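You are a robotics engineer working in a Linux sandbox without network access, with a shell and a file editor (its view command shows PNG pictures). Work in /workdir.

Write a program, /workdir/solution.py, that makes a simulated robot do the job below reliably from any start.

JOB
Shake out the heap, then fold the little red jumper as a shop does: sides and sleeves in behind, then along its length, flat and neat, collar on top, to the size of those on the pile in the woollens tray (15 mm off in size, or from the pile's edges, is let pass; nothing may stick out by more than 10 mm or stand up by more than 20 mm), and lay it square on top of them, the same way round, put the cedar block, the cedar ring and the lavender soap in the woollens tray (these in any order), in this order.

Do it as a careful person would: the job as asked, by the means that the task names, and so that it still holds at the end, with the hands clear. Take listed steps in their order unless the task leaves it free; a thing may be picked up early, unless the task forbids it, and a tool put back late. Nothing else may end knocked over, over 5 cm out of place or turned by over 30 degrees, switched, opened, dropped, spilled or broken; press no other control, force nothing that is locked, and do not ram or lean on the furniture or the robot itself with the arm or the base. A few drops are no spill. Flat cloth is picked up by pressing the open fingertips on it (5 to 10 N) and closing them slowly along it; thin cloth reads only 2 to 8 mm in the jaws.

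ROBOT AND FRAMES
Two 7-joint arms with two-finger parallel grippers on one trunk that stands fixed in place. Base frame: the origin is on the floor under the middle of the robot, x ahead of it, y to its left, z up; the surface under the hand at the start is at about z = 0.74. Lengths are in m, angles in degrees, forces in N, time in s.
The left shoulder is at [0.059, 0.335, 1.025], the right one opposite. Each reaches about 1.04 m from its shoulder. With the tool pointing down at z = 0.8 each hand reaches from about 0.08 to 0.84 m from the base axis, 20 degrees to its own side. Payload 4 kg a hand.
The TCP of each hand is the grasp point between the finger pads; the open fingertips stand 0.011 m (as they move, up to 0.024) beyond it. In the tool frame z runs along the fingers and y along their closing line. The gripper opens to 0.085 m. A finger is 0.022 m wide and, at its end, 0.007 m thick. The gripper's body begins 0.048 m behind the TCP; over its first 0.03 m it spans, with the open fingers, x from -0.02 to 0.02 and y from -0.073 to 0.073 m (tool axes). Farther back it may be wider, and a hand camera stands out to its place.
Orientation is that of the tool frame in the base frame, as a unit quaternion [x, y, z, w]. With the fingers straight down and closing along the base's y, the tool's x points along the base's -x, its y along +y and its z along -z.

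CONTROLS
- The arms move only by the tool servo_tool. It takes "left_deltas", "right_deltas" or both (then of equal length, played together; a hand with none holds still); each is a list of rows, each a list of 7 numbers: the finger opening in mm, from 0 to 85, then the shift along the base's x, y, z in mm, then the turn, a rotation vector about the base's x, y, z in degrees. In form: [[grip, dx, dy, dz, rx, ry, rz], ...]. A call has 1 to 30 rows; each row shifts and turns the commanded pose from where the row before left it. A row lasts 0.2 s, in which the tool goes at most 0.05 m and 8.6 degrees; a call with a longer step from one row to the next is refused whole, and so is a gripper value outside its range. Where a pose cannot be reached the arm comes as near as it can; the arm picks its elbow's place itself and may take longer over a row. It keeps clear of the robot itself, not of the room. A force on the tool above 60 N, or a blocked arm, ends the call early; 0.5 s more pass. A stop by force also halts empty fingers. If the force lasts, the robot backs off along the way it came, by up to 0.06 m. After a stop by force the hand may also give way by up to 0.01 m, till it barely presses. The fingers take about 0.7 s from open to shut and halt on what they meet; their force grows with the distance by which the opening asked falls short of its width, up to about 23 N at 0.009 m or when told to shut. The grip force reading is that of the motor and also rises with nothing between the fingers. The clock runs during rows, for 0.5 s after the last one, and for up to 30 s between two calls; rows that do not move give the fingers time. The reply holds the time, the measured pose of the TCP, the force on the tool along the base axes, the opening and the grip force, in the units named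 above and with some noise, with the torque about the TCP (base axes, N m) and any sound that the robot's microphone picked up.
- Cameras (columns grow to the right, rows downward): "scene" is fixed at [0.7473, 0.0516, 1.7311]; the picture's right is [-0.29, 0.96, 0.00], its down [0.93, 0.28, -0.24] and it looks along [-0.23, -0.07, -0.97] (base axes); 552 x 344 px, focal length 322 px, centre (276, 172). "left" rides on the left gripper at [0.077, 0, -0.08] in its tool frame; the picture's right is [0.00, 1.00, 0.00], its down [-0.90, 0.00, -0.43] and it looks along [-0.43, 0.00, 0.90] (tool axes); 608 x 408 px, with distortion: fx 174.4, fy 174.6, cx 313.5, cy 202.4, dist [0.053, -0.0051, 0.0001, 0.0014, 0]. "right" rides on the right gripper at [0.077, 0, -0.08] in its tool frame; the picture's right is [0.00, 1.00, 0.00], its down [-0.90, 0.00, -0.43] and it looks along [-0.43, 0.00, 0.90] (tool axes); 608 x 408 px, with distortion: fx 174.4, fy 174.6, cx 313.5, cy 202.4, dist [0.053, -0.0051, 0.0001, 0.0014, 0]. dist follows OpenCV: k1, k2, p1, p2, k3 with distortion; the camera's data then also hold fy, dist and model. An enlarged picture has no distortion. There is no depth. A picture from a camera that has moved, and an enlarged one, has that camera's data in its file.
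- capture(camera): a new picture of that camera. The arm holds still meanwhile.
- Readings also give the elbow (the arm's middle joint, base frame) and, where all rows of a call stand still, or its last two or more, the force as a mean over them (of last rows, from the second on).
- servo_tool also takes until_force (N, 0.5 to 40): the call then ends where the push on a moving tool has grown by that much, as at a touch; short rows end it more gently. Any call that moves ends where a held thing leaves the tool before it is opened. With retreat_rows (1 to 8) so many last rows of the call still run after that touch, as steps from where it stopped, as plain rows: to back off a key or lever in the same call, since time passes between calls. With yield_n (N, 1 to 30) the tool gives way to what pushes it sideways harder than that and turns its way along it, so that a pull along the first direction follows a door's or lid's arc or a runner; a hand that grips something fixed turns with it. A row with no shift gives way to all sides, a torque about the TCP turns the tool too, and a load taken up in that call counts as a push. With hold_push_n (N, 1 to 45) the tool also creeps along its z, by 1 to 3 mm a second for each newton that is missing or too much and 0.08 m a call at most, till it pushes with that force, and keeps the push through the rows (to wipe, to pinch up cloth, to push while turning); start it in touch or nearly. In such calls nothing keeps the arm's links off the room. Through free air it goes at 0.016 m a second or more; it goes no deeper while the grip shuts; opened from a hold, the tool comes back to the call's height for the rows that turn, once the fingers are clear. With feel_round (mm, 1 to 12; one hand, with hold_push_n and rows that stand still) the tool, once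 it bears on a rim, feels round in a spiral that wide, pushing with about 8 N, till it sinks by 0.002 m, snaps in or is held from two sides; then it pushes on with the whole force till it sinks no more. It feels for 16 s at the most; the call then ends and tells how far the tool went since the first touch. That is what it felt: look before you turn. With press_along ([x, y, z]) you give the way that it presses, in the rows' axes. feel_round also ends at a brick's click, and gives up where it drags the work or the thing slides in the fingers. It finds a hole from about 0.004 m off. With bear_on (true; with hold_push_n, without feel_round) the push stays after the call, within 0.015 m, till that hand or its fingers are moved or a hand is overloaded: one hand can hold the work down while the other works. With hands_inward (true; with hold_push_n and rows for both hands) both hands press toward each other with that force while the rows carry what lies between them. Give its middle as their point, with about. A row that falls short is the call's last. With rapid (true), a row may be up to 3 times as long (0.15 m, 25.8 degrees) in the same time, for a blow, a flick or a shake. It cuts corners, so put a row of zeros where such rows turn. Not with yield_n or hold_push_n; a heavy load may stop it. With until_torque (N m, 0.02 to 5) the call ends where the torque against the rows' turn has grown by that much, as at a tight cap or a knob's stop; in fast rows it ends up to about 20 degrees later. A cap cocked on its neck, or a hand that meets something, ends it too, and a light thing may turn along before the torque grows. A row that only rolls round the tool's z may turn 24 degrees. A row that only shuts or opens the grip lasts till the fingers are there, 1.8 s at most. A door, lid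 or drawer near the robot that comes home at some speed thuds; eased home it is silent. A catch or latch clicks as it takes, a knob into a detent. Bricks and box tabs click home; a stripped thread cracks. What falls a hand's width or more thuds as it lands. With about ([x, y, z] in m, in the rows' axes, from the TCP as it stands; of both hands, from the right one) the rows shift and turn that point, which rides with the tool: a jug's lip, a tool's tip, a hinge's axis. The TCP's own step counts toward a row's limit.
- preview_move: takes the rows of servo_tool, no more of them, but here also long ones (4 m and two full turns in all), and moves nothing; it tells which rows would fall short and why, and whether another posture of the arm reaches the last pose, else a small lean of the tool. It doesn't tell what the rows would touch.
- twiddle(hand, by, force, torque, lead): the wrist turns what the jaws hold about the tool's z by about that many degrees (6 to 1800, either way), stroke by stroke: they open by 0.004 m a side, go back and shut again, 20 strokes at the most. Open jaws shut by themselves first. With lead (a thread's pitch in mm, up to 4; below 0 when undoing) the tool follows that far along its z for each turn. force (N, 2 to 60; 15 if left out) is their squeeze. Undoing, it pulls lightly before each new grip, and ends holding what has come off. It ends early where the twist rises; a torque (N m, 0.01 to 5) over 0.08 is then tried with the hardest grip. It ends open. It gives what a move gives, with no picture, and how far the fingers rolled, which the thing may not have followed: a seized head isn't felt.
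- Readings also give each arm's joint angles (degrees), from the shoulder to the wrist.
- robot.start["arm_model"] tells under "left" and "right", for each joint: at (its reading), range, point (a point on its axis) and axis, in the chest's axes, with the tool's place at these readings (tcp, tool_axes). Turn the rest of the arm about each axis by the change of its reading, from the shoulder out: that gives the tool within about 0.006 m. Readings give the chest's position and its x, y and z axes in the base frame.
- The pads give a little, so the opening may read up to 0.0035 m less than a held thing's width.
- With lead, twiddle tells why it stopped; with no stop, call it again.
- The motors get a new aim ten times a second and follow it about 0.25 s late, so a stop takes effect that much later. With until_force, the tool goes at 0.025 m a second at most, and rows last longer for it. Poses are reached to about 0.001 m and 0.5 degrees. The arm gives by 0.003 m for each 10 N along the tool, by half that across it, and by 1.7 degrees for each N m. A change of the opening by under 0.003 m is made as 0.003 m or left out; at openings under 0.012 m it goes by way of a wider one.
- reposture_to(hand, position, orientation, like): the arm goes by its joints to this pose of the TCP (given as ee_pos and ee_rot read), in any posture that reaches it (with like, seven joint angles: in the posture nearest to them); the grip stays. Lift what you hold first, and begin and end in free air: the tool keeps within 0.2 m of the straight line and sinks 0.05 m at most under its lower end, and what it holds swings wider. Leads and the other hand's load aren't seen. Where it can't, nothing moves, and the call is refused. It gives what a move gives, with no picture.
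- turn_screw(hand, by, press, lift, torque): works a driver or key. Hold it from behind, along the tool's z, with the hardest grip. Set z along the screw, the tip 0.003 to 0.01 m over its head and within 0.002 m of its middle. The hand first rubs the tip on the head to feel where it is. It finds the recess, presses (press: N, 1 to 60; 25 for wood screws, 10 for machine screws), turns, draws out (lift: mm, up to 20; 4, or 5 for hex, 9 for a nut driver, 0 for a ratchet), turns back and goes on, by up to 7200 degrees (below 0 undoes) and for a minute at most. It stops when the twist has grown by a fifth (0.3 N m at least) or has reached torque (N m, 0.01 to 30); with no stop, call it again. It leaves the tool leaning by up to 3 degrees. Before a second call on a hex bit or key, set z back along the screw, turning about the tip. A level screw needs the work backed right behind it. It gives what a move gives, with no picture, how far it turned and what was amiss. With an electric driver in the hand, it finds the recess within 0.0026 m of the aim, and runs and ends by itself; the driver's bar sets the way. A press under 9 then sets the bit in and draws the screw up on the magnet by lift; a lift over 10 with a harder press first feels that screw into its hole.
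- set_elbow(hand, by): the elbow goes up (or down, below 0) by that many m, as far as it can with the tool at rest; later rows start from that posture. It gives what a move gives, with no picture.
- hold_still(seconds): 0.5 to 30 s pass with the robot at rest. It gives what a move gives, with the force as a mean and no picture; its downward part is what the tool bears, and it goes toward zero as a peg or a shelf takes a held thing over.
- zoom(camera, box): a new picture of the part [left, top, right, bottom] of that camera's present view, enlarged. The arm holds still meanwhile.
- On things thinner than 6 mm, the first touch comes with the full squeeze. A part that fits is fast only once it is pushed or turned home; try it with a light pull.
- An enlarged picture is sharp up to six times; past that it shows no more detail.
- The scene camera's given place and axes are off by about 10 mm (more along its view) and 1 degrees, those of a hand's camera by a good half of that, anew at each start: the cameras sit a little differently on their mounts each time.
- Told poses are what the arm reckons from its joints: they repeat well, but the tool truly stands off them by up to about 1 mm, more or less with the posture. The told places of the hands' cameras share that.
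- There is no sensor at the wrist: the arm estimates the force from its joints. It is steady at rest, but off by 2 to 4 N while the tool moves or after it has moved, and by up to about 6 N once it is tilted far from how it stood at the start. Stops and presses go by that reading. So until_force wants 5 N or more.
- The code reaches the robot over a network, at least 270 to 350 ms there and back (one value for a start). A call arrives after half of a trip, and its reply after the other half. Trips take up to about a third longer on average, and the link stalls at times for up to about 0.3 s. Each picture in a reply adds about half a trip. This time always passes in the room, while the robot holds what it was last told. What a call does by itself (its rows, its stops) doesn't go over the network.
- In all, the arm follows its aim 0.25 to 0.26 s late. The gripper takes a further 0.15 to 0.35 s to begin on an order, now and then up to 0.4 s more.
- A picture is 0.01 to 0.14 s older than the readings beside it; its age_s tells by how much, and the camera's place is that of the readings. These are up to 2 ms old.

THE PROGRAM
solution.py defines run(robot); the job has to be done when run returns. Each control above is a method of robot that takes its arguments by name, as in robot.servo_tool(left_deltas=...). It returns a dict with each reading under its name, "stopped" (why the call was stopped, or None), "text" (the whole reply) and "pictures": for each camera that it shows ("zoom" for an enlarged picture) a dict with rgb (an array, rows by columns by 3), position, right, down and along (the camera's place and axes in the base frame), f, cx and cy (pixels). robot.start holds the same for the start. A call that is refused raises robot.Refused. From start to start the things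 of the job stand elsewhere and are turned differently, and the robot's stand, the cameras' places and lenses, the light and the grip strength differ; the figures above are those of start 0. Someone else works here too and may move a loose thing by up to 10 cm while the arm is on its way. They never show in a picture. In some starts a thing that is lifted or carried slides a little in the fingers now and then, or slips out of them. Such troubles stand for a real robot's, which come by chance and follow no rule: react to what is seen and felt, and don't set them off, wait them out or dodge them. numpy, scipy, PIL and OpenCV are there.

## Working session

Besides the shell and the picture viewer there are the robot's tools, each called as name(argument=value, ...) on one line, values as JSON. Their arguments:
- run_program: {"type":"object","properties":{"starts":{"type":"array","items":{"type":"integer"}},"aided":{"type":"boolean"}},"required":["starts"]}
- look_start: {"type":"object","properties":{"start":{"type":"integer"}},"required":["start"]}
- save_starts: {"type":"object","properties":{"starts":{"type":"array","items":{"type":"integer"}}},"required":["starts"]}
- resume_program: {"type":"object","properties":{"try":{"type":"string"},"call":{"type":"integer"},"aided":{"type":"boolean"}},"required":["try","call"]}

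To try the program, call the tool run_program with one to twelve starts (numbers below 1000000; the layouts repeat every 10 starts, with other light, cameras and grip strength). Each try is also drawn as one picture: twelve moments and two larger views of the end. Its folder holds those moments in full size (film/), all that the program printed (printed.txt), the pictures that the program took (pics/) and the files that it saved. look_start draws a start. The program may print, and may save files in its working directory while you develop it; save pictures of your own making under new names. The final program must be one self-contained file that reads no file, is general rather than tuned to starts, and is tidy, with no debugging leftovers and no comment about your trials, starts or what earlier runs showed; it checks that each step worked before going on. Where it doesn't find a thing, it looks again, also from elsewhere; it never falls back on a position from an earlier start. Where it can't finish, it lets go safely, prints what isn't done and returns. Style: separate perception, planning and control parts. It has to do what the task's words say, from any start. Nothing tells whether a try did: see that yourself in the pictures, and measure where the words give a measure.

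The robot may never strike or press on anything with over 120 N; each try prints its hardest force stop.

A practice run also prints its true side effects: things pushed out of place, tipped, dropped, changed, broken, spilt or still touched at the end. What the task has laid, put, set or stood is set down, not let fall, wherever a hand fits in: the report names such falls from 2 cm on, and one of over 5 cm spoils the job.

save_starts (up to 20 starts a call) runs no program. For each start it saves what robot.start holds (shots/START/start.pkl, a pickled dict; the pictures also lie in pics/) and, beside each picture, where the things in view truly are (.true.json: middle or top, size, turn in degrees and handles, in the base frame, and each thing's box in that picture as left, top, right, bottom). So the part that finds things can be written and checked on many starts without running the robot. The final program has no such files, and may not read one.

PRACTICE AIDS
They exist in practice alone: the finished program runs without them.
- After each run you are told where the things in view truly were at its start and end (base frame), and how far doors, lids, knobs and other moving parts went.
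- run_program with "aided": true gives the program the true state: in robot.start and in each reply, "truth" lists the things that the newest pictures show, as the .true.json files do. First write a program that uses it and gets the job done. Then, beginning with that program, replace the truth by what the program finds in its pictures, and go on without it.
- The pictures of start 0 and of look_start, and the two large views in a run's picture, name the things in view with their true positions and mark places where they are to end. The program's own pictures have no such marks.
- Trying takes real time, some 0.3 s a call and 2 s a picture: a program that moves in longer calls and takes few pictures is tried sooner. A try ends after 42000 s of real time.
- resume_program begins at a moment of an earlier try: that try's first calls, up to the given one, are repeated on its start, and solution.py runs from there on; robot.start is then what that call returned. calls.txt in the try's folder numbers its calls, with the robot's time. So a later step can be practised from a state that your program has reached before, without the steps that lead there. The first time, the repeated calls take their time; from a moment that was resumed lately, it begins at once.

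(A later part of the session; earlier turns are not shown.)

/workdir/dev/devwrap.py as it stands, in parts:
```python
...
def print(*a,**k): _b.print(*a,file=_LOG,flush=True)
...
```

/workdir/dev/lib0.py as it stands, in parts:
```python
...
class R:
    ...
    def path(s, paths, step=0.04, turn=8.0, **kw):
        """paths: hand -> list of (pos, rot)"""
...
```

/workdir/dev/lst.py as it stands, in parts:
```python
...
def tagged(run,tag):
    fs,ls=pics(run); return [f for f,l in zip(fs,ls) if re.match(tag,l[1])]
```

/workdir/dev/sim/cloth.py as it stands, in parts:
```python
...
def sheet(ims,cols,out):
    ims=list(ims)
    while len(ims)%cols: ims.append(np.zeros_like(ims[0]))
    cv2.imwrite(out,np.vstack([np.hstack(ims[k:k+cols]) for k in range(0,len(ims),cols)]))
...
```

```bash
cd /workdir/dev; cat sim/cloth.py; cat kin.py mock.py dry.py
```

```text
"""Offline two-layer cloth model (explicit, penalty contacts with stick friction)."""
import numpy as np,cv2,copy
from scipy.spatial import Delaunay
from jit import *
flush_denormals()
TABLE=0.74; O=np.array([0.48,-0.3,TABLE])
PAR=dict(s=0.012,L=0.0105,c2=60.,comp=0.7,h=0.0016,mu=0.6,mut=0.55,drag=2.5,taub=0.03,dt=3.2e-4,seam=0.3,kc=1.6e6,flip=1.0)
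def make_mesh(s):
    segs=[('o',[(0,0),(.1285,0)]),('s',[(.1285,0),(.131,.035),(.145,.10),(.15,.15),(.152,.206)]),('s',[(.152,.206),(.26,.162),(.335,.131),(.357,.12)]),('o',[(.357,.12),(.382,.165)]),
      ('s',[(.382,.165),(.36,.178),(.2,.283),(.128,.316),(.061,.352)]),('s',[(.061,.352),(.047,.369)]),('o',[(.047,.369),(.025,.359),(0,.356)])]
    B=[];sh=[]
    for k,(kind,p) in enumerate(segs):
        p=np.array(p,float); d=np.r_[0,np.cumsum(np.linalg.norm(np.diff(p,axis=0),axis=1))]; n=max(1,round(d[-1]/s)); t=np.linspace(0,d[-1],n+1)
        q=np.c_[np.interp(t,d,p[:,0]),np.interp(t,d,p[:,1])]; B+=list(q[:-1]); sh+=[kind=='s' or (i==0 and k>0) for i in range(n)]
    B.append(q[-1]); sh.append(False); B=np.array(B); sh=np.array(sh)
    B=np.vstack([B,B[-2:0:-1]*[-1,1]]); sh=np.r_[sh,sh[-2:0:-1]]; poly=(B*1000).astype(np.float32)
    dist=lambda P:np.array([cv2.pointPolygonTest(poly,(float(x*1000),float(y*1000)),True) for x,y in P])/1000
    UV=[B[sh]]; side=[np.zeros(sh.sum())]; T=[]; n0=sh.sum(); rng=np.random.default_rng(1)
    for sd,ang in((1,0.26),(-1,0.79)):
        i,j=np.meshgrid(np.arange(-60,60),np.arange(-60,60)); G=np.c_[(i+j/2).ravel(),(j*.866).ravel()]*s; c,sn=np.cos(ang),np.sin(ang); G=G@np.array([[c,sn],[-sn,c]])
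        G=G[(abs(G[:,0])<.4)&(G[:,1]>0)&(G[:,1]<.38)]; G=G[dist(G)>.5*s]; P=np.vstack([B,G])
        for _ in range(12):
            t=Delaunay(P).simplices; t=t[dist(P[t].mean(1))>.08*s]
            e=np.unique(np.sort(np.vstack([t[:,[0,1]],t[:,[1,2]],t[:,[2,0]]]),1),axis=0); d=P[e[:,0]]-P[e[:,1]]; l=np.linalg.norm(d,axis=1); f=(np.maximum(1.15*s-l,0)/l)[:,None]*d*.25
            if _<11: F=np.zeros_like(P); np.add.at(F,e[:,0],f); np.add.at(F,e[:,1],-f); F[:len(B)]=0; Q=P+F; ok=dist(Q)>.55*s; P[ok]=Q[ok]
        own=np.r_[~sh,np.ones(len(G),bool)]; m=np.zeros(len(P),int); m[~own]=np.arange(sh.sum()); m[own]=n0+np.arange(own.sum()); n0+=own.sum()
        UV.append(P[own]); side.append(np.full(own.sum(),sd)); T.append(m[t] if sd>0 else m[t][:,::-1])
    return np.vstack(UV),np.concatenate(side),np.vstack(T),np.r_[np.ones(len(T[0])),-np.ones(len(T[1]))]
def pad(a,w=None,dt=np.float32):
    n=-(-len(a)//4)*4; o=al((n,w) if w else (n,),dt); 
    if w: o[:len(a),:a.shape[1]]=a
    else: o[:len(a)]=a
    return o
XYZ=(1,1,1,0)
class Cloth:
    def __init__(s,**kw):
        s.p=p=dict(PAR,**kw); s.uv,s.side,s.T,s.tside=make_mesh(p['s']); s.N=N=len(s.uv); T=s.T; uv=s.uv; dt=p['dt']; h=p['h']
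        cr=lambda a,b:a[:,0]*b[:,1]-a[:,1]*b[:,0]
        s.A=A=abs(cr(uv[T[:,1]]-uv[T[:,0]],uv[T[:,2]]-uv[T[:,0]]))/2; a0=.866*p['s']**2; s.area=np.bincount(T.ravel(),np.repeat(A,3)/3); m=np.maximum(s.area/a0,.65)
        H={}
        for k,t in enumerate(T):
            for i in range(3): H.setdefault(tuple(sorted((t[i],t[i-1]))),[]).append((t[i-2],k))
        s.E=E=np.array(list(H)); L=np.linalg.norm(uv[E[:,0]]-uv[E[:,1]],axis=1); k=np.full(len(E),.866*p['c2']/a0); kc=k*p['comp']
        s.border=np.array([e for e,o in H.items() if len(o)==1 or s.tside[o[0][1]]!=s.tside[o[1][1]]])
        hs=[(*e,o[0][0],o[1][0],o[0][1],o[1][1]) for e,o in H.items() if len(o)==2]; hs=np.array(hs); same=s.tside[hs[:,4]]==s.tside[hs[:,5]]; sm=hs[~same]; hs=hs[same]
        Bm=9.81*p['L']**3
        if p['seam']:
            sm=sm[sm[:,2]!=sm[:,3]]; E=np.vstack([E,sm[:,2:4]]); L=np.r_[L,np.hypot(np.linalg.norm(uv[sm[:,2]]-uv[sm[:,3]],axis=1),h)]; ks=np.full(len(sm),p['seam']*Bm/a0/a0*3); k=np.r_[k,ks]; kc=np.r_[kc,ks]
        x0,x1,x2,x3=(uv[hs[:,i]] for i in range(4)); cot=lambda a,b:(a*b).sum(1)/abs(cr(a,b)); e0=x1-x0
        c1,c2,c3,c4=cot(e0,x2-x0),cot(e0,x3-x0),cot(-e0,x2-x1),cot(-e0,x3-x1); Kc=np.c_[c3+c4,c1+c2,-c1-c3,-c2-c4]; w=Bm/(A[hs[:,4]]+A[hs[:,5]])/a0
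        w=np.minimum(w,8*np.median(w*(Kc**2).sum(1))/(Kc**2).sum(1))
        n4=-(-N//4)*4; s.a=a={n:al((n4,4)) for n in('X','V','F','Y','YB','PIN','EXT','M')}; a['M'][:N,:3]=1/m[:,None]; I=lambda v:pad(v*16,dt=np.int32)
        K=Kernel(); d=K.gather('Y','I1')-K.gather('Y','I0'); P=K.load('P'); l=(d.dot(d)+1e-14).sqrt(); e=l-P[0]; f=d*(e*e.lt(0.,P[2],P[1])/l); K.scatter('F','I0',f); K.scatter('F','I1',-f)
        s.ke=K.build().bind(len(E),**a,I0=I(E[:,0]),I1=I(E[:,1]),P=pad(np.c_[L,k,kc],4))
        K=Kernel(); C=K.load('C'); P=K.load('P'); y0=K.gather('YB','I0'); c=sum(C[i]*(K.gather('YB',f'I{i}')-y0) for i in(1,2,3)); c=c*(P[0]*(1.-(c.dot(c)*P[1]).min(.8)).rcp())
        for i in range(4): K.scatter('F',f'I{i}',c*C[i])
        s.kb=K.build().bind(len(hs),**a,C=pad(Kc,4),P=pad(np.c_[-w,.19/(e0**2).sum(1)],4),**{f'I{i}':I(hs[:,i]) for i in range(4)})
        def geom(K):
            x=[K.gather('X',f'I{i}') for i in range(4)]; e1=x[2]-x[1]; e2=x[3]-x[1]; q=x[0]-x[1]; n=e1.cross(e2); r=(n.dot(n)+1e-16).rsqrt(); n=n*r; m=q.cross(n)*r
            b1=-m.dot(e2); b2=m.dot(e1); b0=1.-b1-b2; return n,q.dot(n),b0,b1,b2
        def relv(K,b0,b1,b2): return K.gather('V','I0')-b0*K.gather('V','I1')-b1*K.gather('V','I2')-b2*K.gather('V','I3')
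        def friction(K,n,pen,v,S,mu,kn,wt):
            vn=v.dot(n); fn=pen.lt(0.,0.,((pen*kn).min(4500.)-vn*250.).max(0.))*wt; S=S+v*dt; S=S-n*S.dot(n); kt=.4*kn; lim=fn*mu
            S=S*(lim*(S.dot(S)*(kt*kt)+1e-12).rsqrt()).min(1.); ft=S*(-kt)-(v-n*vn)*(60.*wt); ft=ft*(lim*(ft.dot(ft)+1e-12).rsqrt()).min(1.); return n*fn+ft,S
        K=Kernel(); n,d,b0,b1,b2=geom(K); mb=b0.min(b1).min(b2); wt=(mb*4.+.6).max(0.).min(1.); S=K.load('S'); s0=S[3]; sg=mb.lt(-.22,d.lt(0.,-1.,1.),s0); sg=(d*sg).lt(-p['flip']*h,-sg,sg); sg=s0.lt(-1.5,-1.,sg)
        b0,b1,b2=(b.max(-.2).min(1.2) for b in(b0,b1,b2))
        f,S=friction(K,n*sg,(h-d*sg).min(1.3*h),relv(K,b0,b1,b2),S*XYZ,(d*sg).lt(0.,0.,p['mu']),p['kc']*.5,wt); K.store('S',S+s0.lt(-1.5,s0,sg)*(0,0,0,1)); K.scatter('F','I0',f); f=-f
        for i,b in enumerate((b0,b1,b2),1): K.scatter('F',f'I{i}',f*b)
        s.kc=K.build().bind(0,**a)
        K=Kernel(); n,d,b0,b1,b2=geom(K); mb=b0.min(b1).min(b2); v=relv(K,*(b.max(-.2).min(1.2) for b in(b0,b1,b2))); tr=v.dot(v).sqrt()*.012
        keep=(d.abs()-tr-(h+.0009)).max((-.27-mb)*(.8*p['s'])-tr); K.store('R',keep*(1,0,0,0)+d*(0,1,0,0)); s.kf=K.build().bind(0,**a)
        s.boxes=[]
        for _ in range(6):
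            K=Kernel(); q=K.load('X')-K.par('B',0); ax=[K.par('B',i) for i in(1,2,3)]; loc=ax[0].dot(q)*(1,0,0,0)+ax[1].dot(q)*(0,1,0,0)+ax[2].dot(q)*(0,0,1,0); G=K.par('B',6)
            e=loc.abs()-K.par('B',4); mx=e[0].max(e[1]).max(e[2]); sgn=loc.lt(0.,-1.,1.); o=(e-mx.min(1e-6)+1e-6).max(0.)*sgn*XYZ; r=(o.dot(o)+1e-20).sqrt(); o=o/r; n=ax[0]*o[0]+ax[1]*o[1]+ax[2]*o[2]
            f,S=friction(K,n,G[1]-r-mx.min(0.),K.load('V')-K.par('B',5),K.load('S'),G[0],p['kc'],1.); K.store('S',S); K.store('F',K.load('F')+f)
            B=al((7,4,4)); s.boxes.append(K.build().bind(N,**a,B=B,S=al((n4,4))))
        K=Kernel(); M=K.load('M'); v=K.load('V'); P=K.load('PIN'); v=v*(1-p['drag']*dt)+(K.load('F')*M+K.load('EXT'))*dt; v=v*(3.*(v.dot(v)+1e-9).rsqrt()).min(1.); v=P[3].lt(.5,v,P*XYZ); x=K.load('X')+v*dt
        K.store('V',v); K.store('X',x); K.store('Y',x+v*2.5e-4); K.store('YB',x+v*p['taub']); K.store('F',K.val(0.)); s.ki=K.build().bind(N,**a)
        s.uvc=(uv@[1,1j]).astype(np.complex64); s.tc=s.uvc[T].mean(1); s.side32=s.side.astype(np.int8); s.ts32=s.tside.astype(np.int8); s.ghost=np.zeros(N,int)
        s.near=near_kernel(); nt=-(-len(T)//16); s.Tb=al((nt,4,16)); s.Tb[:]=9; s.Tb.view(np.int32)[:,3]=np.arange(nt*16).reshape(nt,16); s.Q=al((N,4)); s.out=np.zeros(3000000,np.int32); s.inc=np.full(16,65536,np.int32)
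        s.tab=np.array([s.Q.ctypes.data,s.Tb.ctypes.data,s.out.ctypes.data,nt*256,s.inc.ctypes.data]); s.T16=[np.ascontiguousarray(T[:,i]*16,np.int32) for i in range(3)]; s.R=al((400000,4)); s.C=np.full((nt*16,3),9,np.float32)
        s.box(0,O-[0,0,.1],np.eye(3),[2,2,.1],mu=p['mut'],r=h/2); s.active=[0]; s.floor=None; s.place([.685,-.4],180)
    def box(s,i,c,axes,half,v=(0,0,0),mu=.5,r=.003):
        B=s.boxes[i].keep['B']; B[:,:,:3]=np.array([np.asarray(c)-O,*axes,half,v,[mu,r,0]])[:,None]
    def pile(s,xy,ang):
        c,n=np.cos(np.radians(ang)),np.sin(np.radians(ang)); ax=np.array([[c,n,0],[-n,c,0],[0,0,1]]); s.box(1,[*xy,TABLE],ax,[.079,.079,.044],mu=s.p['mu'],r=.012+s.p['h']/2); s.active=sorted({*s.active,1}); s.floor=(np.array(xy),ax[:2,:2])
    def ground(s,xy): return TABLE+(.056 if s.floor is not None and abs(s.floor[1]@(xy[:2]-s.floor[0])).max()<.088 else 0)
    @property
    def x(s): return s.a['X'][:s.N,:3]+O
    def setx(s,x):
        for n in('X','Y','YB'): s.a[n][:s.N,:3]=x-O
        for n in('V','F','PIN'): s.a[n][:]=0
        for b in s.boxes: b.keep['S'][:]=0
        s.a['EXT'][:]=0; s.a['EXT'][:s.N,2]=-9.81; s.keys=np.zeros(1,np.int32)-1; s.S=al((4,4))
    def place(s,xy,ang,front_up=False):
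        c,n=np.cos(np.radians(ang)),np.sin(np.radians(ang)); u=s.uv*[(-1 if front_up else 1),1]; h=s.p['h']
        s.setx(np.c_[np.array(xy)+u@np.array([[-n,c],[c,n]]),TABLE+h+s.side*h/2*(1 if front_up else -1)])
    def rebuild(s):
        X=s.a['X']; T=s.T; s.C[:len(T)]=(X[T[:,0],:3]+X[T[:,1],:3]+X[T[:,2],:3])*(1/3); s.Tb[:,:3]=s.C.reshape(-1,16,3).transpose(0,2,1); s.Q[:]=X[:s.N]; s.Q[:,3]=(.95*s.p['s'])**2
        n=(s.near(s.tab.ctypes.data,s.N)-s.out.ctypes.data)//4; key=s.out[:n]; v=(key>>16)<<4; t=key&65535; I=[v]+[c[t] for c in s.T16]
        ok=np.flatnonzero((I[1]!=v)&(I[2]!=v)&(I[3]!=v)); ok=np.r_[ok,ok[-1:].repeat(-len(ok)%4)]; I=[i[ok] for i in I]; key=key[ok]; n=len(ok)
        s.kf.bind(n,R=s.R,**{f'I{i}':I[i] for i in range(4)})(); v=key>>16; t=key&65535; dd=s.uvc[v]-s.tc[t]; dd=dd.real**2+dd.imag**2; known=(s.side32[v]*s.ts32[t]<0)&(dd<(.75*s.p['s'])**2)
        keep=(s.R[:n,0]<0)|known&(s.R[:n,1]>0)
        if s.ghost.any(): keep&=known|~((dd<.05**2)&(s.ghost[v]>0))
        ok=np.flatnonzero(keep); ok=ok[:len(ok)//4*4]; key=key[ok]
        S=al((len(ok)+4,4)); S[:len(ok),3]=np.where(s.R[ok,1]<0,-1,1); j=np.minimum(np.searchsorted(s.keys,key),len(s.keys)-1); hit=np.flatnonzero(s.keys[j]==key); S[hit]=s.S[j[hit]]; S[:len(ok),3][known[ok]]=-2; s.ghost=np.maximum(s.ghost-1,0)
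        s.S=S; s.keys=key if len(key) else s.keys[:1]; s.kc.bind(len(ok),S=S,**{f'I{i}':I[i][ok] for i in range(4)})
    BATCH=.0125
    def batch(s):
        s.rebuild(); ks=[(k.f,k.tp,k.n) for k in [s.ke,s.kb,s.kc]+[s.boxes[i] for i in s.active]+[s.ki] if k.n]
        for _ in range(round(s.BATCH/s.p['dt'])):
            for f,t,n in ks: f(t,n)
    def speed(s): return float(np.percentile(np.linalg.norm(s.a['V'][:s.N],axis=1),99))
    def raster(s,P,shape,x=None):
        """P: (N,3) pixel x, pixel y, nearness (m).  Returns triangle ids (-1 none) and nearness."""
        t=P[s.T]; lo=np.floor(t[:,:,:2].min(1)).astype(int); n=int(min(40,np.ceil(np.percentile(np.ptp(t[:,:,:2],axis=1).max(1),99.8))+2)); g=np.mgrid[:n,:n].reshape(2,-1).astype(np.float32)
        a=(lo-t[:,0,:2]).astype(np.float32); px=a[:,:1]+g[1]; py=a[:,1:]+g[0]; e1=(t[:,1]-t[:,0]).astype(np.float32); e2=(t[:,2]-t[:,0]).astype(np.float32); det=(e1[:,0]*e2[:,1]-e1[:,1]*e2[:,0]+1e-9)[:,None]
        b1=(px*e2[:,1:2]-py*e2[:,:1])/det; b2=(py*e1[:,:1]-px*e1[:,1:2])/det; k,j=np.nonzero((b1>=-.01)&(b2>=-.01)&(b1+b2<=1.01))
        z=t[k,0,2]+b1[k,j]*e1[k,2]+b2[k,j]*e2[k,2]; c=lo[k,0]+g[1,j].astype(int); r=lo[k,1]+g[0,j].astype(int); ok=(c>=0)&(c<shape[1])&(r>=0)&(r<shape[0])
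        Z=np.full(shape[0]*shape[1],-1,np.int64); np.maximum.at(Z,(r*shape[1]+c)[ok],(((z[ok]+5)*1e5).astype(np.int64)<<16)+k[ok]); Z=Z.reshape(shape)
        return np.where(Z<0,-1,Z&65535),np.where(Z<0,np.nan,(Z>>16)/1e5-5)
    def colours(s,x):
        T=s.T; n=np.cross(x[T[:,1]]-x[T[:,0]],x[T[:,2]]-x[T[:,0]]); n/=np.linalg.norm(n,axis=1)[:,None]+1e-12; n*=np.sign(n[:,2:]); c=s.uv[T].mean(1); u=abs(c[:,0])
        col=np.where(s.tside[:,None]>0,[205,75,40],[190,95,50]).astype(float); col[(c[:,1]<.035)|(u>.35)|(np.hypot(u,(c[:,1]-.37)*np.where(s.tside>0,.9,2))<.06)]*=.78; col[(u>.135)&(c[:,1]>.206-(u-.152)*.45)&(c[:,1]>.11)&(u>.14+.012*(c[:,1]<.22))]*=[1,.75,1.5]
        return col*(.45+.55*np.clip(n@[.3,.35,.89],0,1))[:,None]
    def top(s,box=(.24,.76,-.72,-.1),res=.002,text='',x=None):
        x=s.x if x is None else x; shape=(int((box[1]-box[0])/res),int((box[3]-box[2])/res)); ids,z=s.raster(np.c_[(box[3]-x[:,1])/res,(box[1]-x[:,0])/res,x[:,2]],shape); s.z=z; s.ids=ids
        im=np.where(ids[...,None]<0,235,s.colours(x)[ids]); z0=np.nan_to_num(z,nan=TABLE).astype(np.float32); im*=np.clip(1-45*(cv2.dilate(z0,np.ones((3,3)))-z0-.6*res),.45,1)[...,None]*np.where(ids<0,1,.9+.25*np.clip((z0-np.nanmin(z))/.05,0,1))[...,None]
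        im=np.ascontiguousarray(np.clip(im,0,255).astype(np.uint8)[...,::-1])
        for X in np.arange(np.ceil(box[0]*10),box[1]*10)/10:
            for Y in np.arange(np.ceil(box[2]*10),box[3]*10)/10: cv2.drawMarker(im,(int((box[3]-Y)/res),int((box[1]-X)/res)),(0,200,0),0,5)
        if s.floor is not None: cv2.polylines(im,[np.array([[(box[3]-q[1])/res,(box[1]-q[0])/res] for q in s.floor[0]+np.array([[1,1],[1,-1],[-1,-1],[-1,1]])*.092@s.floor[1]],np.int32)],True,(255,80,0))
        cv2.putText(im,f'{text} z{1000*(x[:,2].max()-TABLE):.0f}',(3,shape[0]-5),0,.42,(200,0,0),1); return im
def tip_reach(w): return float(np.interp(w,[0,20,40,60,85],[.0237,.0237,.0221,.0186,.0105]))
class Hands:
    """Kinematic pinch: what lies under or is met by the closing fingers goes with them."""
    def __init__(s,c,poses):
        s.c=c; s.pose=dict(poses); s.w={h:85. for h in poses}; s.got={h:None for h in poses}; s.off={h:False for h in poses}; s.awake=0.; s.asleep=False; s.calm=0; s.prev={}
    def holds(s,h): return s.got[h] is not None and len(s.got[h]['i'])>0
    def row(s,goals,dur=.2):
        from scipy.spatial.transform import Rotation as Rot
        c=s.c; n=max(1,round(dur/c.BATCH)); start=dict(s.pose); x=c.x
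        near=[h for h in s.pose if s.got[h] is not None or min(np.linalg.norm(x-p,axis=1).min() for p in(start[h][0],goals.get(h,start[h])[0]))<.085]
        if s.calm>16 and not near:
            for h,g in goals.items(): s.pose[h]=g[:2]; s.w[h]=g[2]; s.off[h]=False
            return
        turn={h:(goals[h][1]*start[h][1].inv()).as_rotvec() for h in goals}; s.awake+=dur
        for b in range(1,n+1):
            x=c.x; c.active=[i for i in c.active if i<2]; PIN=c.a['PIN']; PIN[:]=0; c.a['EXT'][:c.N,2]=-9.81
            for k,h in enumerate(s.pose):
                w0=s.w[h]
                if h in goals:
                    s.pose[h]=(start[h][0]+(goals[h][0]-start[h][0])*b/n,Rot.from_rotvec(turn[h]*b/n)*start[h][1]); s.w[h]+=np.clip((goals[h][2]-w0)/(n-b+1),-130*c.BATCH,130*c.BATCH)
                if h not in near: s.off[h]=False; s.prev.pop(h,0); continue
                w=s.w[h]/1000; R=s.pose[h][1].as_matrix(); tip=s.pose[h][0]+R[:,2]*tip_reach(s.w[h]); fl=c.ground(tip); low=abs(R[2,:2])@[.011,.007+w/2]*.5
                tip[2]=max(tip[2],fl+c.p['h']+low); q=(x-tip)@R; g=s.got[h]; slab=(abs(q[:,0])<.0145)&(q[:,2]>-.03)&(q[:,2]<.012+2*low)
                if s.w[h]<w0-1e-3 and (g is not None or goals[h][3]):
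                    if g is None: g=s.got[h]=dict(i=np.zeros(0,int),q=np.zeros((0,3)),w=np.zeros(0),f=np.zeros((0,3)))
                    new=slab&(abs(q[:,1])<w/2+.011)&((abs(q[:,1])>w/2-.001)&(q[:,2]>-.014)|(w<.003)); new[g['i']]=False; i=np.flatnonzero(new); f=q[i].copy()
                    if w>=.003: f[:,1]=np.sign(f[:,1])*(np.clip(x[i,2]-fl,.0005,.006)+np.maximum(abs(f[:,1])-w/2-.002,0)*.5); f[:,2]=np.minimum(f[:,2],0)
                    for key,val in(('i',i),('q',q[i]),('w',np.full(len(i),max(w,1e-4))),('f',f)): g[key]=np.concatenate([g[key],val])
                    if (g['q'][:,1]>0).any() and (g['q'][:,1]<0).any(): c.a['EXT'][:c.N,2][slab&(abs(q[:,1])<w/2)&(q[:,2]>-.008)]=40
                if g is not None and s.w[h]>w0+1e-3 and w>.008: g=s.got[h]=None; s.off[h]=True
                if g is not None:
                    tg=tip+(g['f']+(g['q']-g['f'])*np.minimum(w/g['w'],1)[:,None])@R.T; tg[:,2]=np.maximum(tg[:,2],fl+c.p['h']/2); PIN[g['i'],:3]=(tg-x[g['i']])/c.BATCH; PIN[g['i'],3]=1; c.ghost[(abs(q[:,0])<.025)&(abs(q[:,1])<w/2+.01)&(abs(q[:,2]+.015)<.025)]=10; continue
                for j,sg in enumerate((1,-1)):
                    e=q-[0,sg*(w/2+.0035),0]; inside=(abs(e[:,0])<.0145)&(abs(e[:,1])<.008)
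                    if s.off[h]:
                        if j==0 and not((abs(q[:,0])<.018)&(abs(q[:,1])<w/2+.014)&(q[:,2]<.005)&(q[:,2]>-.06)).any(): s.off[h]=False
                        break
                    ft=tip+R[:,1]*sg*(w/2+.0035); layers=(np.hypot(*(x[:,:2]-ft[:2]).T)<.012)&(x[:,2]<ft[2]+.015); ft[2]=max(ft[2],fl+c.p['h']*(.6+c.area[layers].sum()/(np.pi*.012**2))+low)
                    v=(ft-s.prev.get((h,j),ft))/c.BATCH; v*=np.linalg.norm(v)<1; s.prev[h,j]=ft; c.box(2+2*k+j,ft-R[:,2]*.029,R.T,[.0105,.003,.025],v,.8,.004); c.active.append(2+2*k+j)
            c.batch(); s.calm=s.calm+1 if b%4 or c.speed()<.004 else 0
def sheet(ims,cols,out):
    ims=list(ims)
    while len(ims)%cols: ims.append(np.zeros_like(ims[0]))
    cv2.imwrite(out,np.vstack([np.hstack(ims[k:k+cols]) for k in range(0,len(ims),cols)]))
if __name__=='__main__':
    import time; t=time.time(); c=Cloth(); print(c.N,len(c.T),time.time()-t); t=time.time()
    for i in range(40): c.batch()
    print(time.time()-t,c.kc.n*4,c.speed(),c.x[:,2].min(),c.x[:,2].max()); t=time.time(); c.rebuild(); print(time.time()-t)
    cv2.imwrite('/tmp/a.png',c.top((.25,.75,-.85,.05),.001))
import numpy as np, pickle
from scipy.spatial.transform import Rotation as Rot
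class Kin:
    def __init__(s,m,chest=(0,0,1.0248)):
        s.at=np.radians(m['at']); s.rng=np.radians(m['range']); s.p=np.array(m['point'])+chest; s.a=np.array(m['axis']); s.a/=np.linalg.norm(s.a,axis=1)[:,None]
        s.tcp=np.array(m['tcp'])+chest; s.R=np.array(m['tool_axes']).T
    def fk(s,q):
        R=np.eye(3); t=np.zeros(3); P=[];A=[]
        Rs=Rot.from_rotvec(s.a*(q-s.at)[:,None]).as_matrix()
        for i in range(7):
            P.append(R@s.p[i]+t); A.append(R@s.a[i])
            t=t+R@(s.p[i]-Rs[i]@s.p[i]); R=R@Rs[i]
        return R@s.tcp+t,R@s.R,np.array(P),np.array(A)
    def ik(s,p,r,q=None,it=100):
        q=s.at.copy() if q is None else q.copy(); Rm=r.as_matrix()
        for _ in range(it):
            x,R,P,A=s.fk(q); e=np.r_[p-x,0.3*Rot.from_matrix(Rm@R.T).as_rotvec()]
            if np.linalg.norm(e)<3e-4: break
            J=np.vstack([np.cross(A,x-P).T,0.3*A.T])
            dq=J.T@np.linalg.solve(J@J.T+1e-3*np.eye(6),e); dq*=min(1,0.3/np.abs(dq).max())
            q=np.clip(q+dq,s.rng[:,0],s.rng[:,1])
        return q,np.linalg.norm(e)
S=pickle.load(open('/workdir/shots/0/start.pkl','rb'))
K={h:Kin(S['arm_model'][h]) for h in ('left','right')}
if __name__=='__main__':
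    from lib0 import tool
    k=K['left']; print(np.linalg.norm(np.diff(k.p,axis=0),axis=1), np.linalg.norm(k.p[5]-k.p[3]),np.linalg.norm(k.p[3]-k.p[1]))
    sh=k.p[1]
    print('min tilt for left at z=.745');
    ys=np.arange(-0.1,-0.66,-0.05); print('     ',' '.join(f'{y:5.2f}' for y in ys))
    for x in np.arange(0.3,0.8,0.05):
        row=[]
        for y in ys:
            az=np.degrees(np.arctan2(y-sh[1],x-sh[0])); ok=-1
            for t in range(0,85,5):
                w=np.array([x,y,0.745])-tool(0,t,az).apply([0,0,0.3095])
                if np.linalg.norm(w-sh)<0.725: ok=t;break
            row.append(ok)
        print(f'{x:.2f} ',' '.join(f'{v:5d}' for v in row))
import sys,os,pickle,numpy as np,cv2,importlib.util
sys.path.insert(0,'/workdir/dev')
from kin import Kin
from scipy.spatial.transform import Rotation as Rot
class Mock:
    class Refused(Exception): pass
    def __init__(s,n=0):
        s.start=pickle.load(open(f'/workdir/shots/{n}/start.pkl','rb'))
        s.K={h:Kin(s.start['arm_model'][h]) for h in('left','right')}; s.q={h:s.K[h].at.copy() for h in s.K}; s.g={h:85 for h in s.K}; s.t=0; s.awake=0
    def pose(s,h): x,R,_,_=s.K[h].fk(s.q[h]); return x,Rot.from_matrix(R)
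    def out(s,**k):
        o={'stopped':None,'text':'','time_s':round(s.t,1),'pictures':{}}
        for h in s.K:
            p,r=s.pose(h); o.update({h+'_ee_pos':p.round(4).tolist(),h+'_ee_rot':r.as_quat().tolist(),h+'_width':max(s.g[h]+(10 if 12<s.g[h]<39 else 0),5)/1000,h+'_wrist_force':[0,0,0],h+'_joint angles':np.degrees(s.q[h]).round().tolist()})
        o.update(k); return o
    def reposture_to(s,hand,position,orientation,like=None):
        q=L=np.radians(like)
        for _ in range(8): q,e=s.K[hand].ik(np.array(position),Rot.from_quat(orientation),q+0.3*(L-q))
        s.q[hand]=q; assert e<2e-3,e; s.t+=3; return s.out()
    def hold_still(s,seconds): s.t+=seconds; return s.out()
    def servo_tool(s,rapid=False,**kw):
        held=min(s.g.values())==0
        for h in s.K:
            rows=kw.get(h+'_deltas')
            if not rows: continue
            assert len(rows)<=30; p,r=s.pose(h); n=len(rows)
            for w in rows:
                k=3 if rapid else 1
                assert np.linalg.norm(w[1:4])<=50*k and np.linalg.norm(w[4:])<=8.6*k and 0<=w[0]<=85,w
                p=p+np.array(w[1:4])/1000; r=Rot.from_rotvec(w[4:],degrees=True)*r; s.g[h]=w[0]
                s.q[h],e=s.K[h].ik(p,r,s.q[h])
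                if e>3e-3: print('unreach',h,p.round(3),round(e,3),np.degrees(s.q[h]).round())
        s.t+=0.85+0.2*n
        if held or min(s.g.values())==0: s.awake+=0.85+0.2*n
        return s.out()
    def cam(s,c):
        cam=dict(s.start['pictures'][c])
        if c!='scene':
            p,r=s.pose(c); cam.update(position=p+r.apply([.077,0,-.08]),right=r.apply([0,1,0]),down=r.apply([-.903,0,-.43]),along=r.apply([-.43,0,.903]))
        cam['rgb']=np.full_like(cam['rgb'],150); return cam
    def truth(s): return [{'name':'little red jumper','own_corners':[],'neck':0,'lies_open':1,'top_z':.75}]
    def capture(s,camera): s.t+=.5; return s.out(pictures={camera:s.cam(camera)},truth=s.truth())
    def zoom(s,camera,box): s.t+=.5; return s.out(pictures={'zoom':s.cam('scene')},truth=s.truth())
if __name__=='__main__':
    os.chdir('/tmp'); sp=importlib.util.spec_from_file_location('sol','/workdir/solution.py'); sol=importlib.util.module_from_spec(sp); sys.modules['sol']=sol; sp.loader.exec_module(sol)
    sol.find_tray=lambda v:sol.Box(sol.Frame(np.array([.42,.05]),2),np.array([.27,.29]))
    sol.find_pile=lambda v,t:sol.Box(sol.Frame(np.array([.44,.02]),2),np.array([.171,.176]))
    TH={'cedar block':([.666,.179],30),'cedar ring':([.747,-.148],0),'lavender soap':([.717,-.227],100)}
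    sol.find_things=lambda v,**k:[sol.Thing(n,np.array(xy),a,v.project(sol.above(xy,.0095))[0],v) for n,(xy,a) in TH.items()]
    sol.calibrate=lambda s:{}
    pk,sd=sol.Job.pick,sol.Job.set_down
    def pick(s,h,t): s.cur=t.name; return pk(s,h,t)
    def set_down(s,p,f,*a): TH[s.cur]=(p.xy,65); return sd(s,p,f,*a)
    sol.Job.pick,sol.Job.set_down=pick,set_down
    m=Mock(int(sys.argv[1]) if len(sys.argv)>1 else 0); sol.run(m); print('awake',m.awake,'t',m.t)
    if len(sys.argv)<3: print(open('log.txt').read())
# ---- dry run: synthetic cloth pictures, hands kept above the real heap
import inspect as _ins
_rng=np.random.default_rng(0); _n={}
def _body(r,l):
    """outline with sleeves: 't' trailing, 'n' natural, 'f' folded"""
    def half(m):
        if m=='f': return np.array([[0,0],[.09,0],[.09,.1],[.11,.22],[.09,.28],[.088,.338],[.061,.352],[.047,.369],[0,.356]])
        sl={'t':[[.20,.25],[.19,.42],[.15,.42],[.15,.33]],'n':[[.37,.13],[.39,.17]]}[m]
        return np.vstack([[[0,0]],HALF_BODY[:4],sl,HALF_BODY[4:]])
    return np.vstack([half(r),half(l)[::-1]*[-1,1]])
def _see(s,around=Job.WORK,closer=True):
    a=s.arms; fr=_ins.stack()[1]; who=fr.function; i=_n[who]=_n.get(who,-1)+1; R=lambda m:_rng.uniform(-m,m)
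    if norm(a.aim["left"].pos - REST.pos) > 0.01: a.go(Step({"left": REST}, FAST))
    s.clear('left'); a.reposture('right',lookout(around))
    p,r=a.measured('right'); cam=dict(a.robot.start['pictures']['right']); cam.update(position=p+r.apply([.077,0,-.08]),right=r.apply([0,1,0]),down=r.apply([-.903,0,-.43]),along=r.apply([-.43,0,.903]))
    far=Frame(np.array([.685+R(.005),-.40+R(.005)]),180+R(2))
    if who=='grab_heap': P=np.array([.46,-.32])+0.08*heading(np.arange(0,360,30)).T
    elif who=='draw_out':
        e=(-.66+R(.1),-.9)[min(i,1)]; x=.46+R(.06); P=np.array([[.44,-.18],[.48,-.18],[.52,-.5],[x+.02,e],[x-.02,e],[.4,-.5]])
    elif who=='find_the_hem':
        TH=np.array([[0,0],[.1285,0],[.14,.1],[.25,.18],[.38,.18],[.38,.21],[0,.206]]); P=Frame(np.array([.34+R(.03),-.52+R(.04)]),R(20)).world(np.vstack([TH,TH[::-1]*[-1,1]]))
    elif who=='move_by_hem':
        P=(far if fr.frame.f_locals['collarward']==180 else Frame(np.array([.42,-.208]),-100+R(4))).world(_body('t','t'))
    elif who=='fold': P=far.world(_body('n','t'))
    elif who=='tidy': P=far.world(_body('f','f')*[[1,1],[.85,1]][min(i,1)])
    elif who=='finish': P=far.world(np.array([[1,0],[1,1],[-1,1],[-1,0]])*[.088,.18]+[0,0 if fr.frame.f_locals['V1'] else .185])
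    im=np.full_like(cam['rgb'],150); v=View(cam); P=np.vstack([np.linspace(a_,b,10) for a_,b in zip(P,np.roll(P,-1,0))])
    cv2.fillPoly(im,[np.clip(v.project([above(x,.004) for x in P]),-3000,3000).round().astype(np.int32)],(120,40,20))
    cam['rgb']=im; print('see',who,i); return Cloth(View(cam))
def seam_scores(view,frame):
    _n['seam']=_n.get('seam',0)+1; return [0.03 if _n['seam']==1 else 0,0]
Exp.see_cloth=_see; Exp.peek=lambda s,F:None; Exp.inspect=lambda s:None
Arms.holds=lambda s,h:True
_tips_at=tips_at
def _high(xy,height,rot,opening=0): return _tips_at(xy,max(height,DRY),rot,opening)
DRY=0.115
_fth=Exp.find_the_hem; _pt=Exp.put_things
def _fth2(s):
    global tips_at,_rng; _rng=np.random.default_rng(variant(s.robot)); tips_at=_high; return _fth(s)
def _pt2(s):
    global tips_at; tips_at=_tips_at; r=_pt(s)
    a=s.arms; a.go(Step({'left':Aim(np.r_[s.tray.frame.world([0.06,-0.07]),1.05],tool(0),85)},BRISK)); v=a.look('left'); a.look_closer('left',v,[above(p,0.02) for p in s.tray.corners(0.01)])
    return r
Exp.find_the_hem=_fth2; Exp.put_things=_pt2
```

```bash
cd /workdir/dev; cat src/15_things.py src/17_tray.py tops.py lst.py mont.py seq.py; ls /workdir/runs /workdir/runs/011_start0 | head -100
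```

```text
def tints(plan):
    """How much redder and how much bluer than the table each cell is."""
    logs = np.log(cv2.GaussianBlur(plan.rgb, (0, 0), 1.0) + 4)
    red, blue = logs[..., 0] - logs[..., 1], logs[..., 2] - logs[..., 1]
    pale = plan.seen & (np.abs(red) < 0.17) & (logs[..., 1] > np.log(45))
    if not pale.any():
        return red, blue
    return red - np.median(red[pale]), blue - np.median(blue[pale])


@dataclass
class Thing:
    """A small thing: its middle on the table and the azimuth of its long side."""
    name: str
    xy: np.ndarray
    angle: float
    pixel: np.ndarray
    view: View


THING_SIZE = {"cedar block": (0.045, 0.028, 0.020), "cedar ring": (0.037, 0.037, 0.017),
              "lavender soap": (0.050, 0.032, 0.020)}
THING_MIDDLE = 0.0095
ROUNDING = 0.003     # what the rounded edges take off the outline


def silhouette(plan, name, xy, angle, floor):
    """The cells that a small thing would cover if it lay there."""
    length, width, height = np.array(THING_SIZE[name]) - ROUNDING
    if name == "cedar ring":
        outline = length / 2 * heading(np.arange(0, 360, 15)).T
    else:
        outline = np.array([[1, 1], [1, -1], [-1, -1], [-1, 1]]) * [width / 2, length / 2]
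    eye, level = plan.view.position[:2], plan.view.position[2] - TABLE
    points = np.vstack([eye + (Frame(xy, angle).world(outline) - eye) * (level - plan.height) / (level - z)
                        for z in (floor + ROUNDING / 2, floor + ROUNDING / 2 + height)])
    cells = np.round(16 * (plan.frame.local(points) - plan.corner) / plan.step).astype(np.int32)
    return cv2.fillConvexPoly(np.zeros(plan.seen.shape, np.uint8), cv2.convexHull(cells), 1, shift=4) > 0


def find_things(view, x_range=(0.5, 0.92), y_range=(-0.45, 0.3), floor=0.0):
    """The small things that this view shows whole."""
    plan = Plan(view, BASE, y_range, x_range, floor + THING_MIDDLE)
    red, blue = tints(plan)
    lit = plan.seen & (plan.rgb.max(-1) > 26)
    things = []
    for names, mask in ((["lavender soap"], blue > 0.2), (["cedar block", "cedar ring"], red > 0.33)):
        count, labels, stats, _ = cv2.connectedComponentsWithStats(opened(lit & mask, 2).astype(np.uint8))
        for label in range(1, count):
            left, top, columns, rows, area = stats[label]
            if not 500 < area < 3800:
                continue
            u, v = plan.corner + np.array([left + columns / 2, top + rows / 2]) * plan.step
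            patch = Plan(view, BASE, (u - 0.05, u + 0.05), (v - 0.05, v + 0.05), plan.height)
            solid = ndimage.binary_fill_holes(plan.sample(labels == label, BASE.world(patch.uv)) > 0.5)
            if not patch.seen[grown(solid, 3)].all():
                continue
            xy = patch.points(solid).mean(0)
            fits = []
            for name in names:
                for angle in [0] if name == "cedar ring" else range(0, 180, 3):
                    shape = silhouette(patch, name, xy, angle, floor)
                    fits.append(((shape & solid).sum() / (shape | solid).sum(), name, angle))
            fit, name, angle = max(fits)
            if fit > 0.78:
                things.append(Thing(name, xy, angle, view.project(above(xy, plan.height))[0], view))
    return things


def calibrate(sightings):
    """How each hand camera sits on its mount, from (hand, thing) sightings out of several poses."""
    places, groups = [], []
    for _, thing in sightings:
        near = [i for i, place in enumerate(places) if norm(place - thing.xy) < 0.033]
        groups.append(near[0] if near else len(places))
        if not near:
            places.append(thing.xy)
    spread = np.tile([0.009] * 3 + [0.004] * 3, 2)

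    def misfit(x):
        mounts = dict(zip(HANDS, x[:12].reshape(2, 6)))
        misses = [View(thing.view.picture, mounts[hand]).on_plane([thing.pixel], THING_MIDDLE)[0]
                  - x[12:].reshape(-1, 2)[group] for (hand, thing), group in zip(sightings, groups)]
        return np.r_[np.ravel(misses) / 0.0007, 0.5 * x[:12] / spread]

    fit = least_squares(misfit, np.r_[np.zeros(12), np.ravel(places)], loss="soft_l1", x_scale=0.005)
    fit = least_squares(misfit, fit.x, loss="cauchy", f_scale=1.5, x_scale=0.005)
    return dict(zip(HANDS, fit.x[:12].reshape(2, 6)))


@dataclass
class Box:
    """A rectangle on the table; its size is given along u and along v of its frame."""
    frame: Frame
    size: np.ndarray

    def corners(self, margin=0.0):
        return self.frame.world(np.array([[1, 1], [1, -1], [-1, -1], [-1, 1]]) * (self.size / 2 + margin))


def fit_box(plan, mask, near=0.0):
    """The rectangle that the mask's sides follow, its v axis within 45 degrees of `near`."""
    outline = max(cv2.findContours(mask.astype(np.uint8), cv2.RETR_EXTERNAL, cv2.CHAIN_APPROX_NONE)[0], key=len)
    points = plan.world(outline[:, 0])
    angle = near + wrap(-cv2.minAreaRect(outline)[2] - near + plan.frame.angle, 90)
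    uv = Frame(np.zeros(2), angle).local(points)

    def gaps(x):
        return (np.abs(Frame(x[:2], x[2]).local(points)) - x[3:] / 2).max(1) / 0.001

    fit = least_squares(gaps, [*plan.points(mask).mean(0), angle, *np.ptp(uv, axis=0)],
                        loss="soft_l1", x_scale=[0.01, 0.01, 5, 0.01, 0.01]).x
    return Box(Frame(fit[:2], fit[2]), fit[3:] + plan.step)


TRAY_RIM, TRAY_FLOOR, TRAY_WALL = 0.022, 0.005, 0.006
PILE_TOP, PILE_EDGE = 0.056, 0.04


def wood_mask(plan):
    red, blue = tints(plan)
    return plan.seen & (red > 0.1) & (red < 0.5) & (blue < -0.25)


def find_tray(view):
    """The tray's rim, or None."""
    plan = Plan(view, BASE, (-0.2, 0.245), (0.245, 0.66), TRAY_RIM)
    wood = largest(opened(closed(wood_mask(plan), 3), 1))
    if wood.sum() * plan.step ** 2 < 0.012:
        return None
    hull = cv2.convexHull(np.argwhere(wood)[:, ::-1].astype(np.int32))
    tray = fit_box(plan, cv2.fillConvexPoly(np.zeros(wood.shape, np.uint8), hull, 1) > 0)
    return tray if np.all((tray.size > 0.24) & (tray.size < 0.32)) else None


def find_pile(view, tray):
    """The top jumper of the pile, or None."""
    plan = Plan(view, tray.frame, (-0.2, 0.2), (-0.2, 0.2), PILE_EDGE)
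    rim = view.on_plane(view.project([above(xy, TRAY_RIM) for xy in tray.corners(-0.003)]), PILE_EDGE)
    cells = np.round((plan.frame.local(rim) - plan.corner) / plan.step).astype(np.int32)
    inside = cv2.fillConvexPoly(np.zeros(plan.seen.shape, np.uint8), cells, 1) > 0
    red, _ = tints(plan)
    green = plan.rgb[..., 1]
    middle = np.linalg.norm(plan.uv, axis=-1) < 0.04
    knit = inside & (red < 0.6 * np.median(red[middle]) + 0.4 * np.percentile(red[inside], 75))
    knit &= green > 0.45 * np.median(green[middle])
    knit = largest(opened(ndimage.binary_fill_holes(closed(opened(knit, 2), 4)), 8))
    if not knit.any():
        return None
    pile = fit_box(plan, knit)
    return pile if np.all((pile.size > 0.15) & (pile.size < 0.22)) else None
import sys,glob,os
from util import *
# usage: tops.py OUT cols res  files...
def top(f,res,box=(0.2,0.78,-0.72,-0.1)):
    c=load(f); im=rect(c,*box,res,0.745,0.1,1.0)
    g=im[im[:,:,2]>im[:,:,1]*1.5]
    k=min(2.5,190/max(np.percentile(g[:,2],90),1)) if len(g) else 1
    im=np.clip(im*k,0,255).astype(np.uint8)
    cv2.putText(im,f.split('/')[-3][2:]+' '+os.path.basename(f)[:3],(30,im.shape[0]-6),0,0.45,(255,0,0),1); return im
def sheet(ims,cols,out):
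    while len(ims)%cols: ims.append(np.zeros_like(ims[0]))
    cv2.imwrite(out,np.vstack([np.hstack(ims[k:k+cols]) for k in range(0,len(ims),cols)]))
if __name__=='__main__':
    box=eval(os.environ.get('BOX','(0.2,0.78,-0.72,-0.1)'))
    sheet([top(f,float(sys.argv[3]),box) for f in sys.argv[4:]],int(sys.argv[2]),sys.argv[1])
import sys,re,glob
def pics(run):
    """list of (file, call no, following log lines) for the pictures of a run, in order"""
    fs=sorted(f for f in glob.glob(f'/workdir/runs/{run}/pics/*.png') if not f.split('/')[-1].startswith('000'))
    L=open(f'/workdir/runs/{run}/log.txt').read().split('\n'); out=[]
    idx=[i for i,l in enumerate(L) if re.match(r'\[\d+\] (capture|zoom)',l)]
    return fs,[(L[i],L[i+1]) for i in idx]
if __name__=='__main__':
    fs,ls=pics(sys.argv[1]); print(len(fs),len(ls))
    for f in fs: print(f.split('/')[-1],end=' ')
    print()
    for l in ls: print(l[0][:24],'|',l[1][:40])
def tagged(run,tag):
    fs,ls=pics(run); return [f for f,l in zip(fs,ls) if re.match(tag,l[1])]
import sys,cv2,numpy as np,os
out=sys.argv[1]; cols=int(sys.argv[2]); W=int(sys.argv[3]); fs=sys.argv[4:]
H=int(W*0.67); ims=[]
for f in fs:
    im=cv2.imread(f); k=min(W/im.shape[1],H/im.shape[0]); im=cv2.resize(im,None,fx=k,fy=k,interpolation=cv2.INTER_AREA if k<1 else cv2.INTER_CUBIC)
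    c=np.zeros((H,W,3),np.uint8); c[:min(H,im.shape[0]),:min(W,im.shape[1])]=im[:H,:W]
    cv2.putText(c,os.path.basename(f)[:-4],(4,14),0,0.45,(0,255,0),1); ims.append(c)
while len(ims)%cols: ims.append(np.zeros((H,W,3),np.uint8))
cv2.imwrite(out,np.vstack([np.hstack(ims[k:k+cols]) for k in range(0,len(ims),cols)]))
import sys; sys.path.insert(0,'/workdir/dev')
from lst import *; from tops import *
def seq(run,after=r'hem \(Frame\(origin=array\(\[ 0\.[67]',res=0.002,box=(0.24,0.76,-0.72,-0.1),scene=True):
    fs,ls=pics(run); i0=max(i for i,l in enumerate(ls) if re.match(after,l[1])); out=[]
    for f,l in list(zip(fs,ls))[i0:]:
        if 'zoom right' in l[0] or (scene and 'zoom scene' in l[0]):
            im=top(f,res,box); cv2.putText(im,l[1][:22],(150,im.shape[0]-6),0,0.4,(0,160,0),1); out.append(im)
    return out
if __name__=='__main__':
    ims=[]
    for r in sys.argv[3:]:
        ims+=seq(r)
        while len(ims)%int(sys.argv[2]): ims.append(np.zeros_like(ims[0]))
    sheet(ims,int(sys.argv[2]),sys.argv[1])
/workdir/runs:
002_start0
003_start0
003_start1
003_start2
003_start3
003_start4
003_start5
003_start6
003_start7
003_start8
003_start9
004_start0
004_start1
004_start2
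004_start3
004_start4
004_start5
004_start6
004_start8
005_start0
005_start1
005_start11
005_start13
005_start14
005_start16
005_start3
005_start4
006_start0
006_start1
006_start10
006_start11
006_start2
006_start3
006_start4
006_start5
006_start6
006_start7
006_start8
006_start9
007_start7
008_start0
009_start0
009_start1
009_start2
009_start3
009_start4
009_start5
009_start6
009_start7
009_start8
009_start9
010_start0
010_start1
010_start10
010_start11
010_start2
010_start3
010_start4
010_start5
010_start6
010_start7
010_start8
010_start9
011_start0
011_start1
011_start10
011_start11
011_start2
011_start3
011_start4
011_start5
011_start6
011_start7
011_start8
011_start9

/workdir/runs/011_start0:
calls.txt
film
film.png
log.txt
pics
printed.txt
solution.py
```

```bash
cd /workdir/dev; export OMP_NUM_THREADS=1; cat > /tmp/v1.py <<'E'
import sys; sys.path.insert(0,'/workdir/dev')
from lst import *; from tops import *
ims=[]
for k in range(12):
    a=tagged(f'011_start{k}',r'hem \(Frame\(origin=array\(\[ 0\.[234]')[:1]; b=tagged(f'011_start{k}',r'hem \(Frame\(origin=array\(\[ 0\.[67]')[:1]
    ims+=[top(f,0.0028,(0.2,0.78,-0.92,-0.1)) for f in a+b]
sheet(ims,6,'/tmp/a.png')
E
python /tmp/v1.py; python - <<'E'
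import cv2; print(cv2.imread('/tmp/a.png').shape)
E
```

```text
(832, 1758, 3)
```

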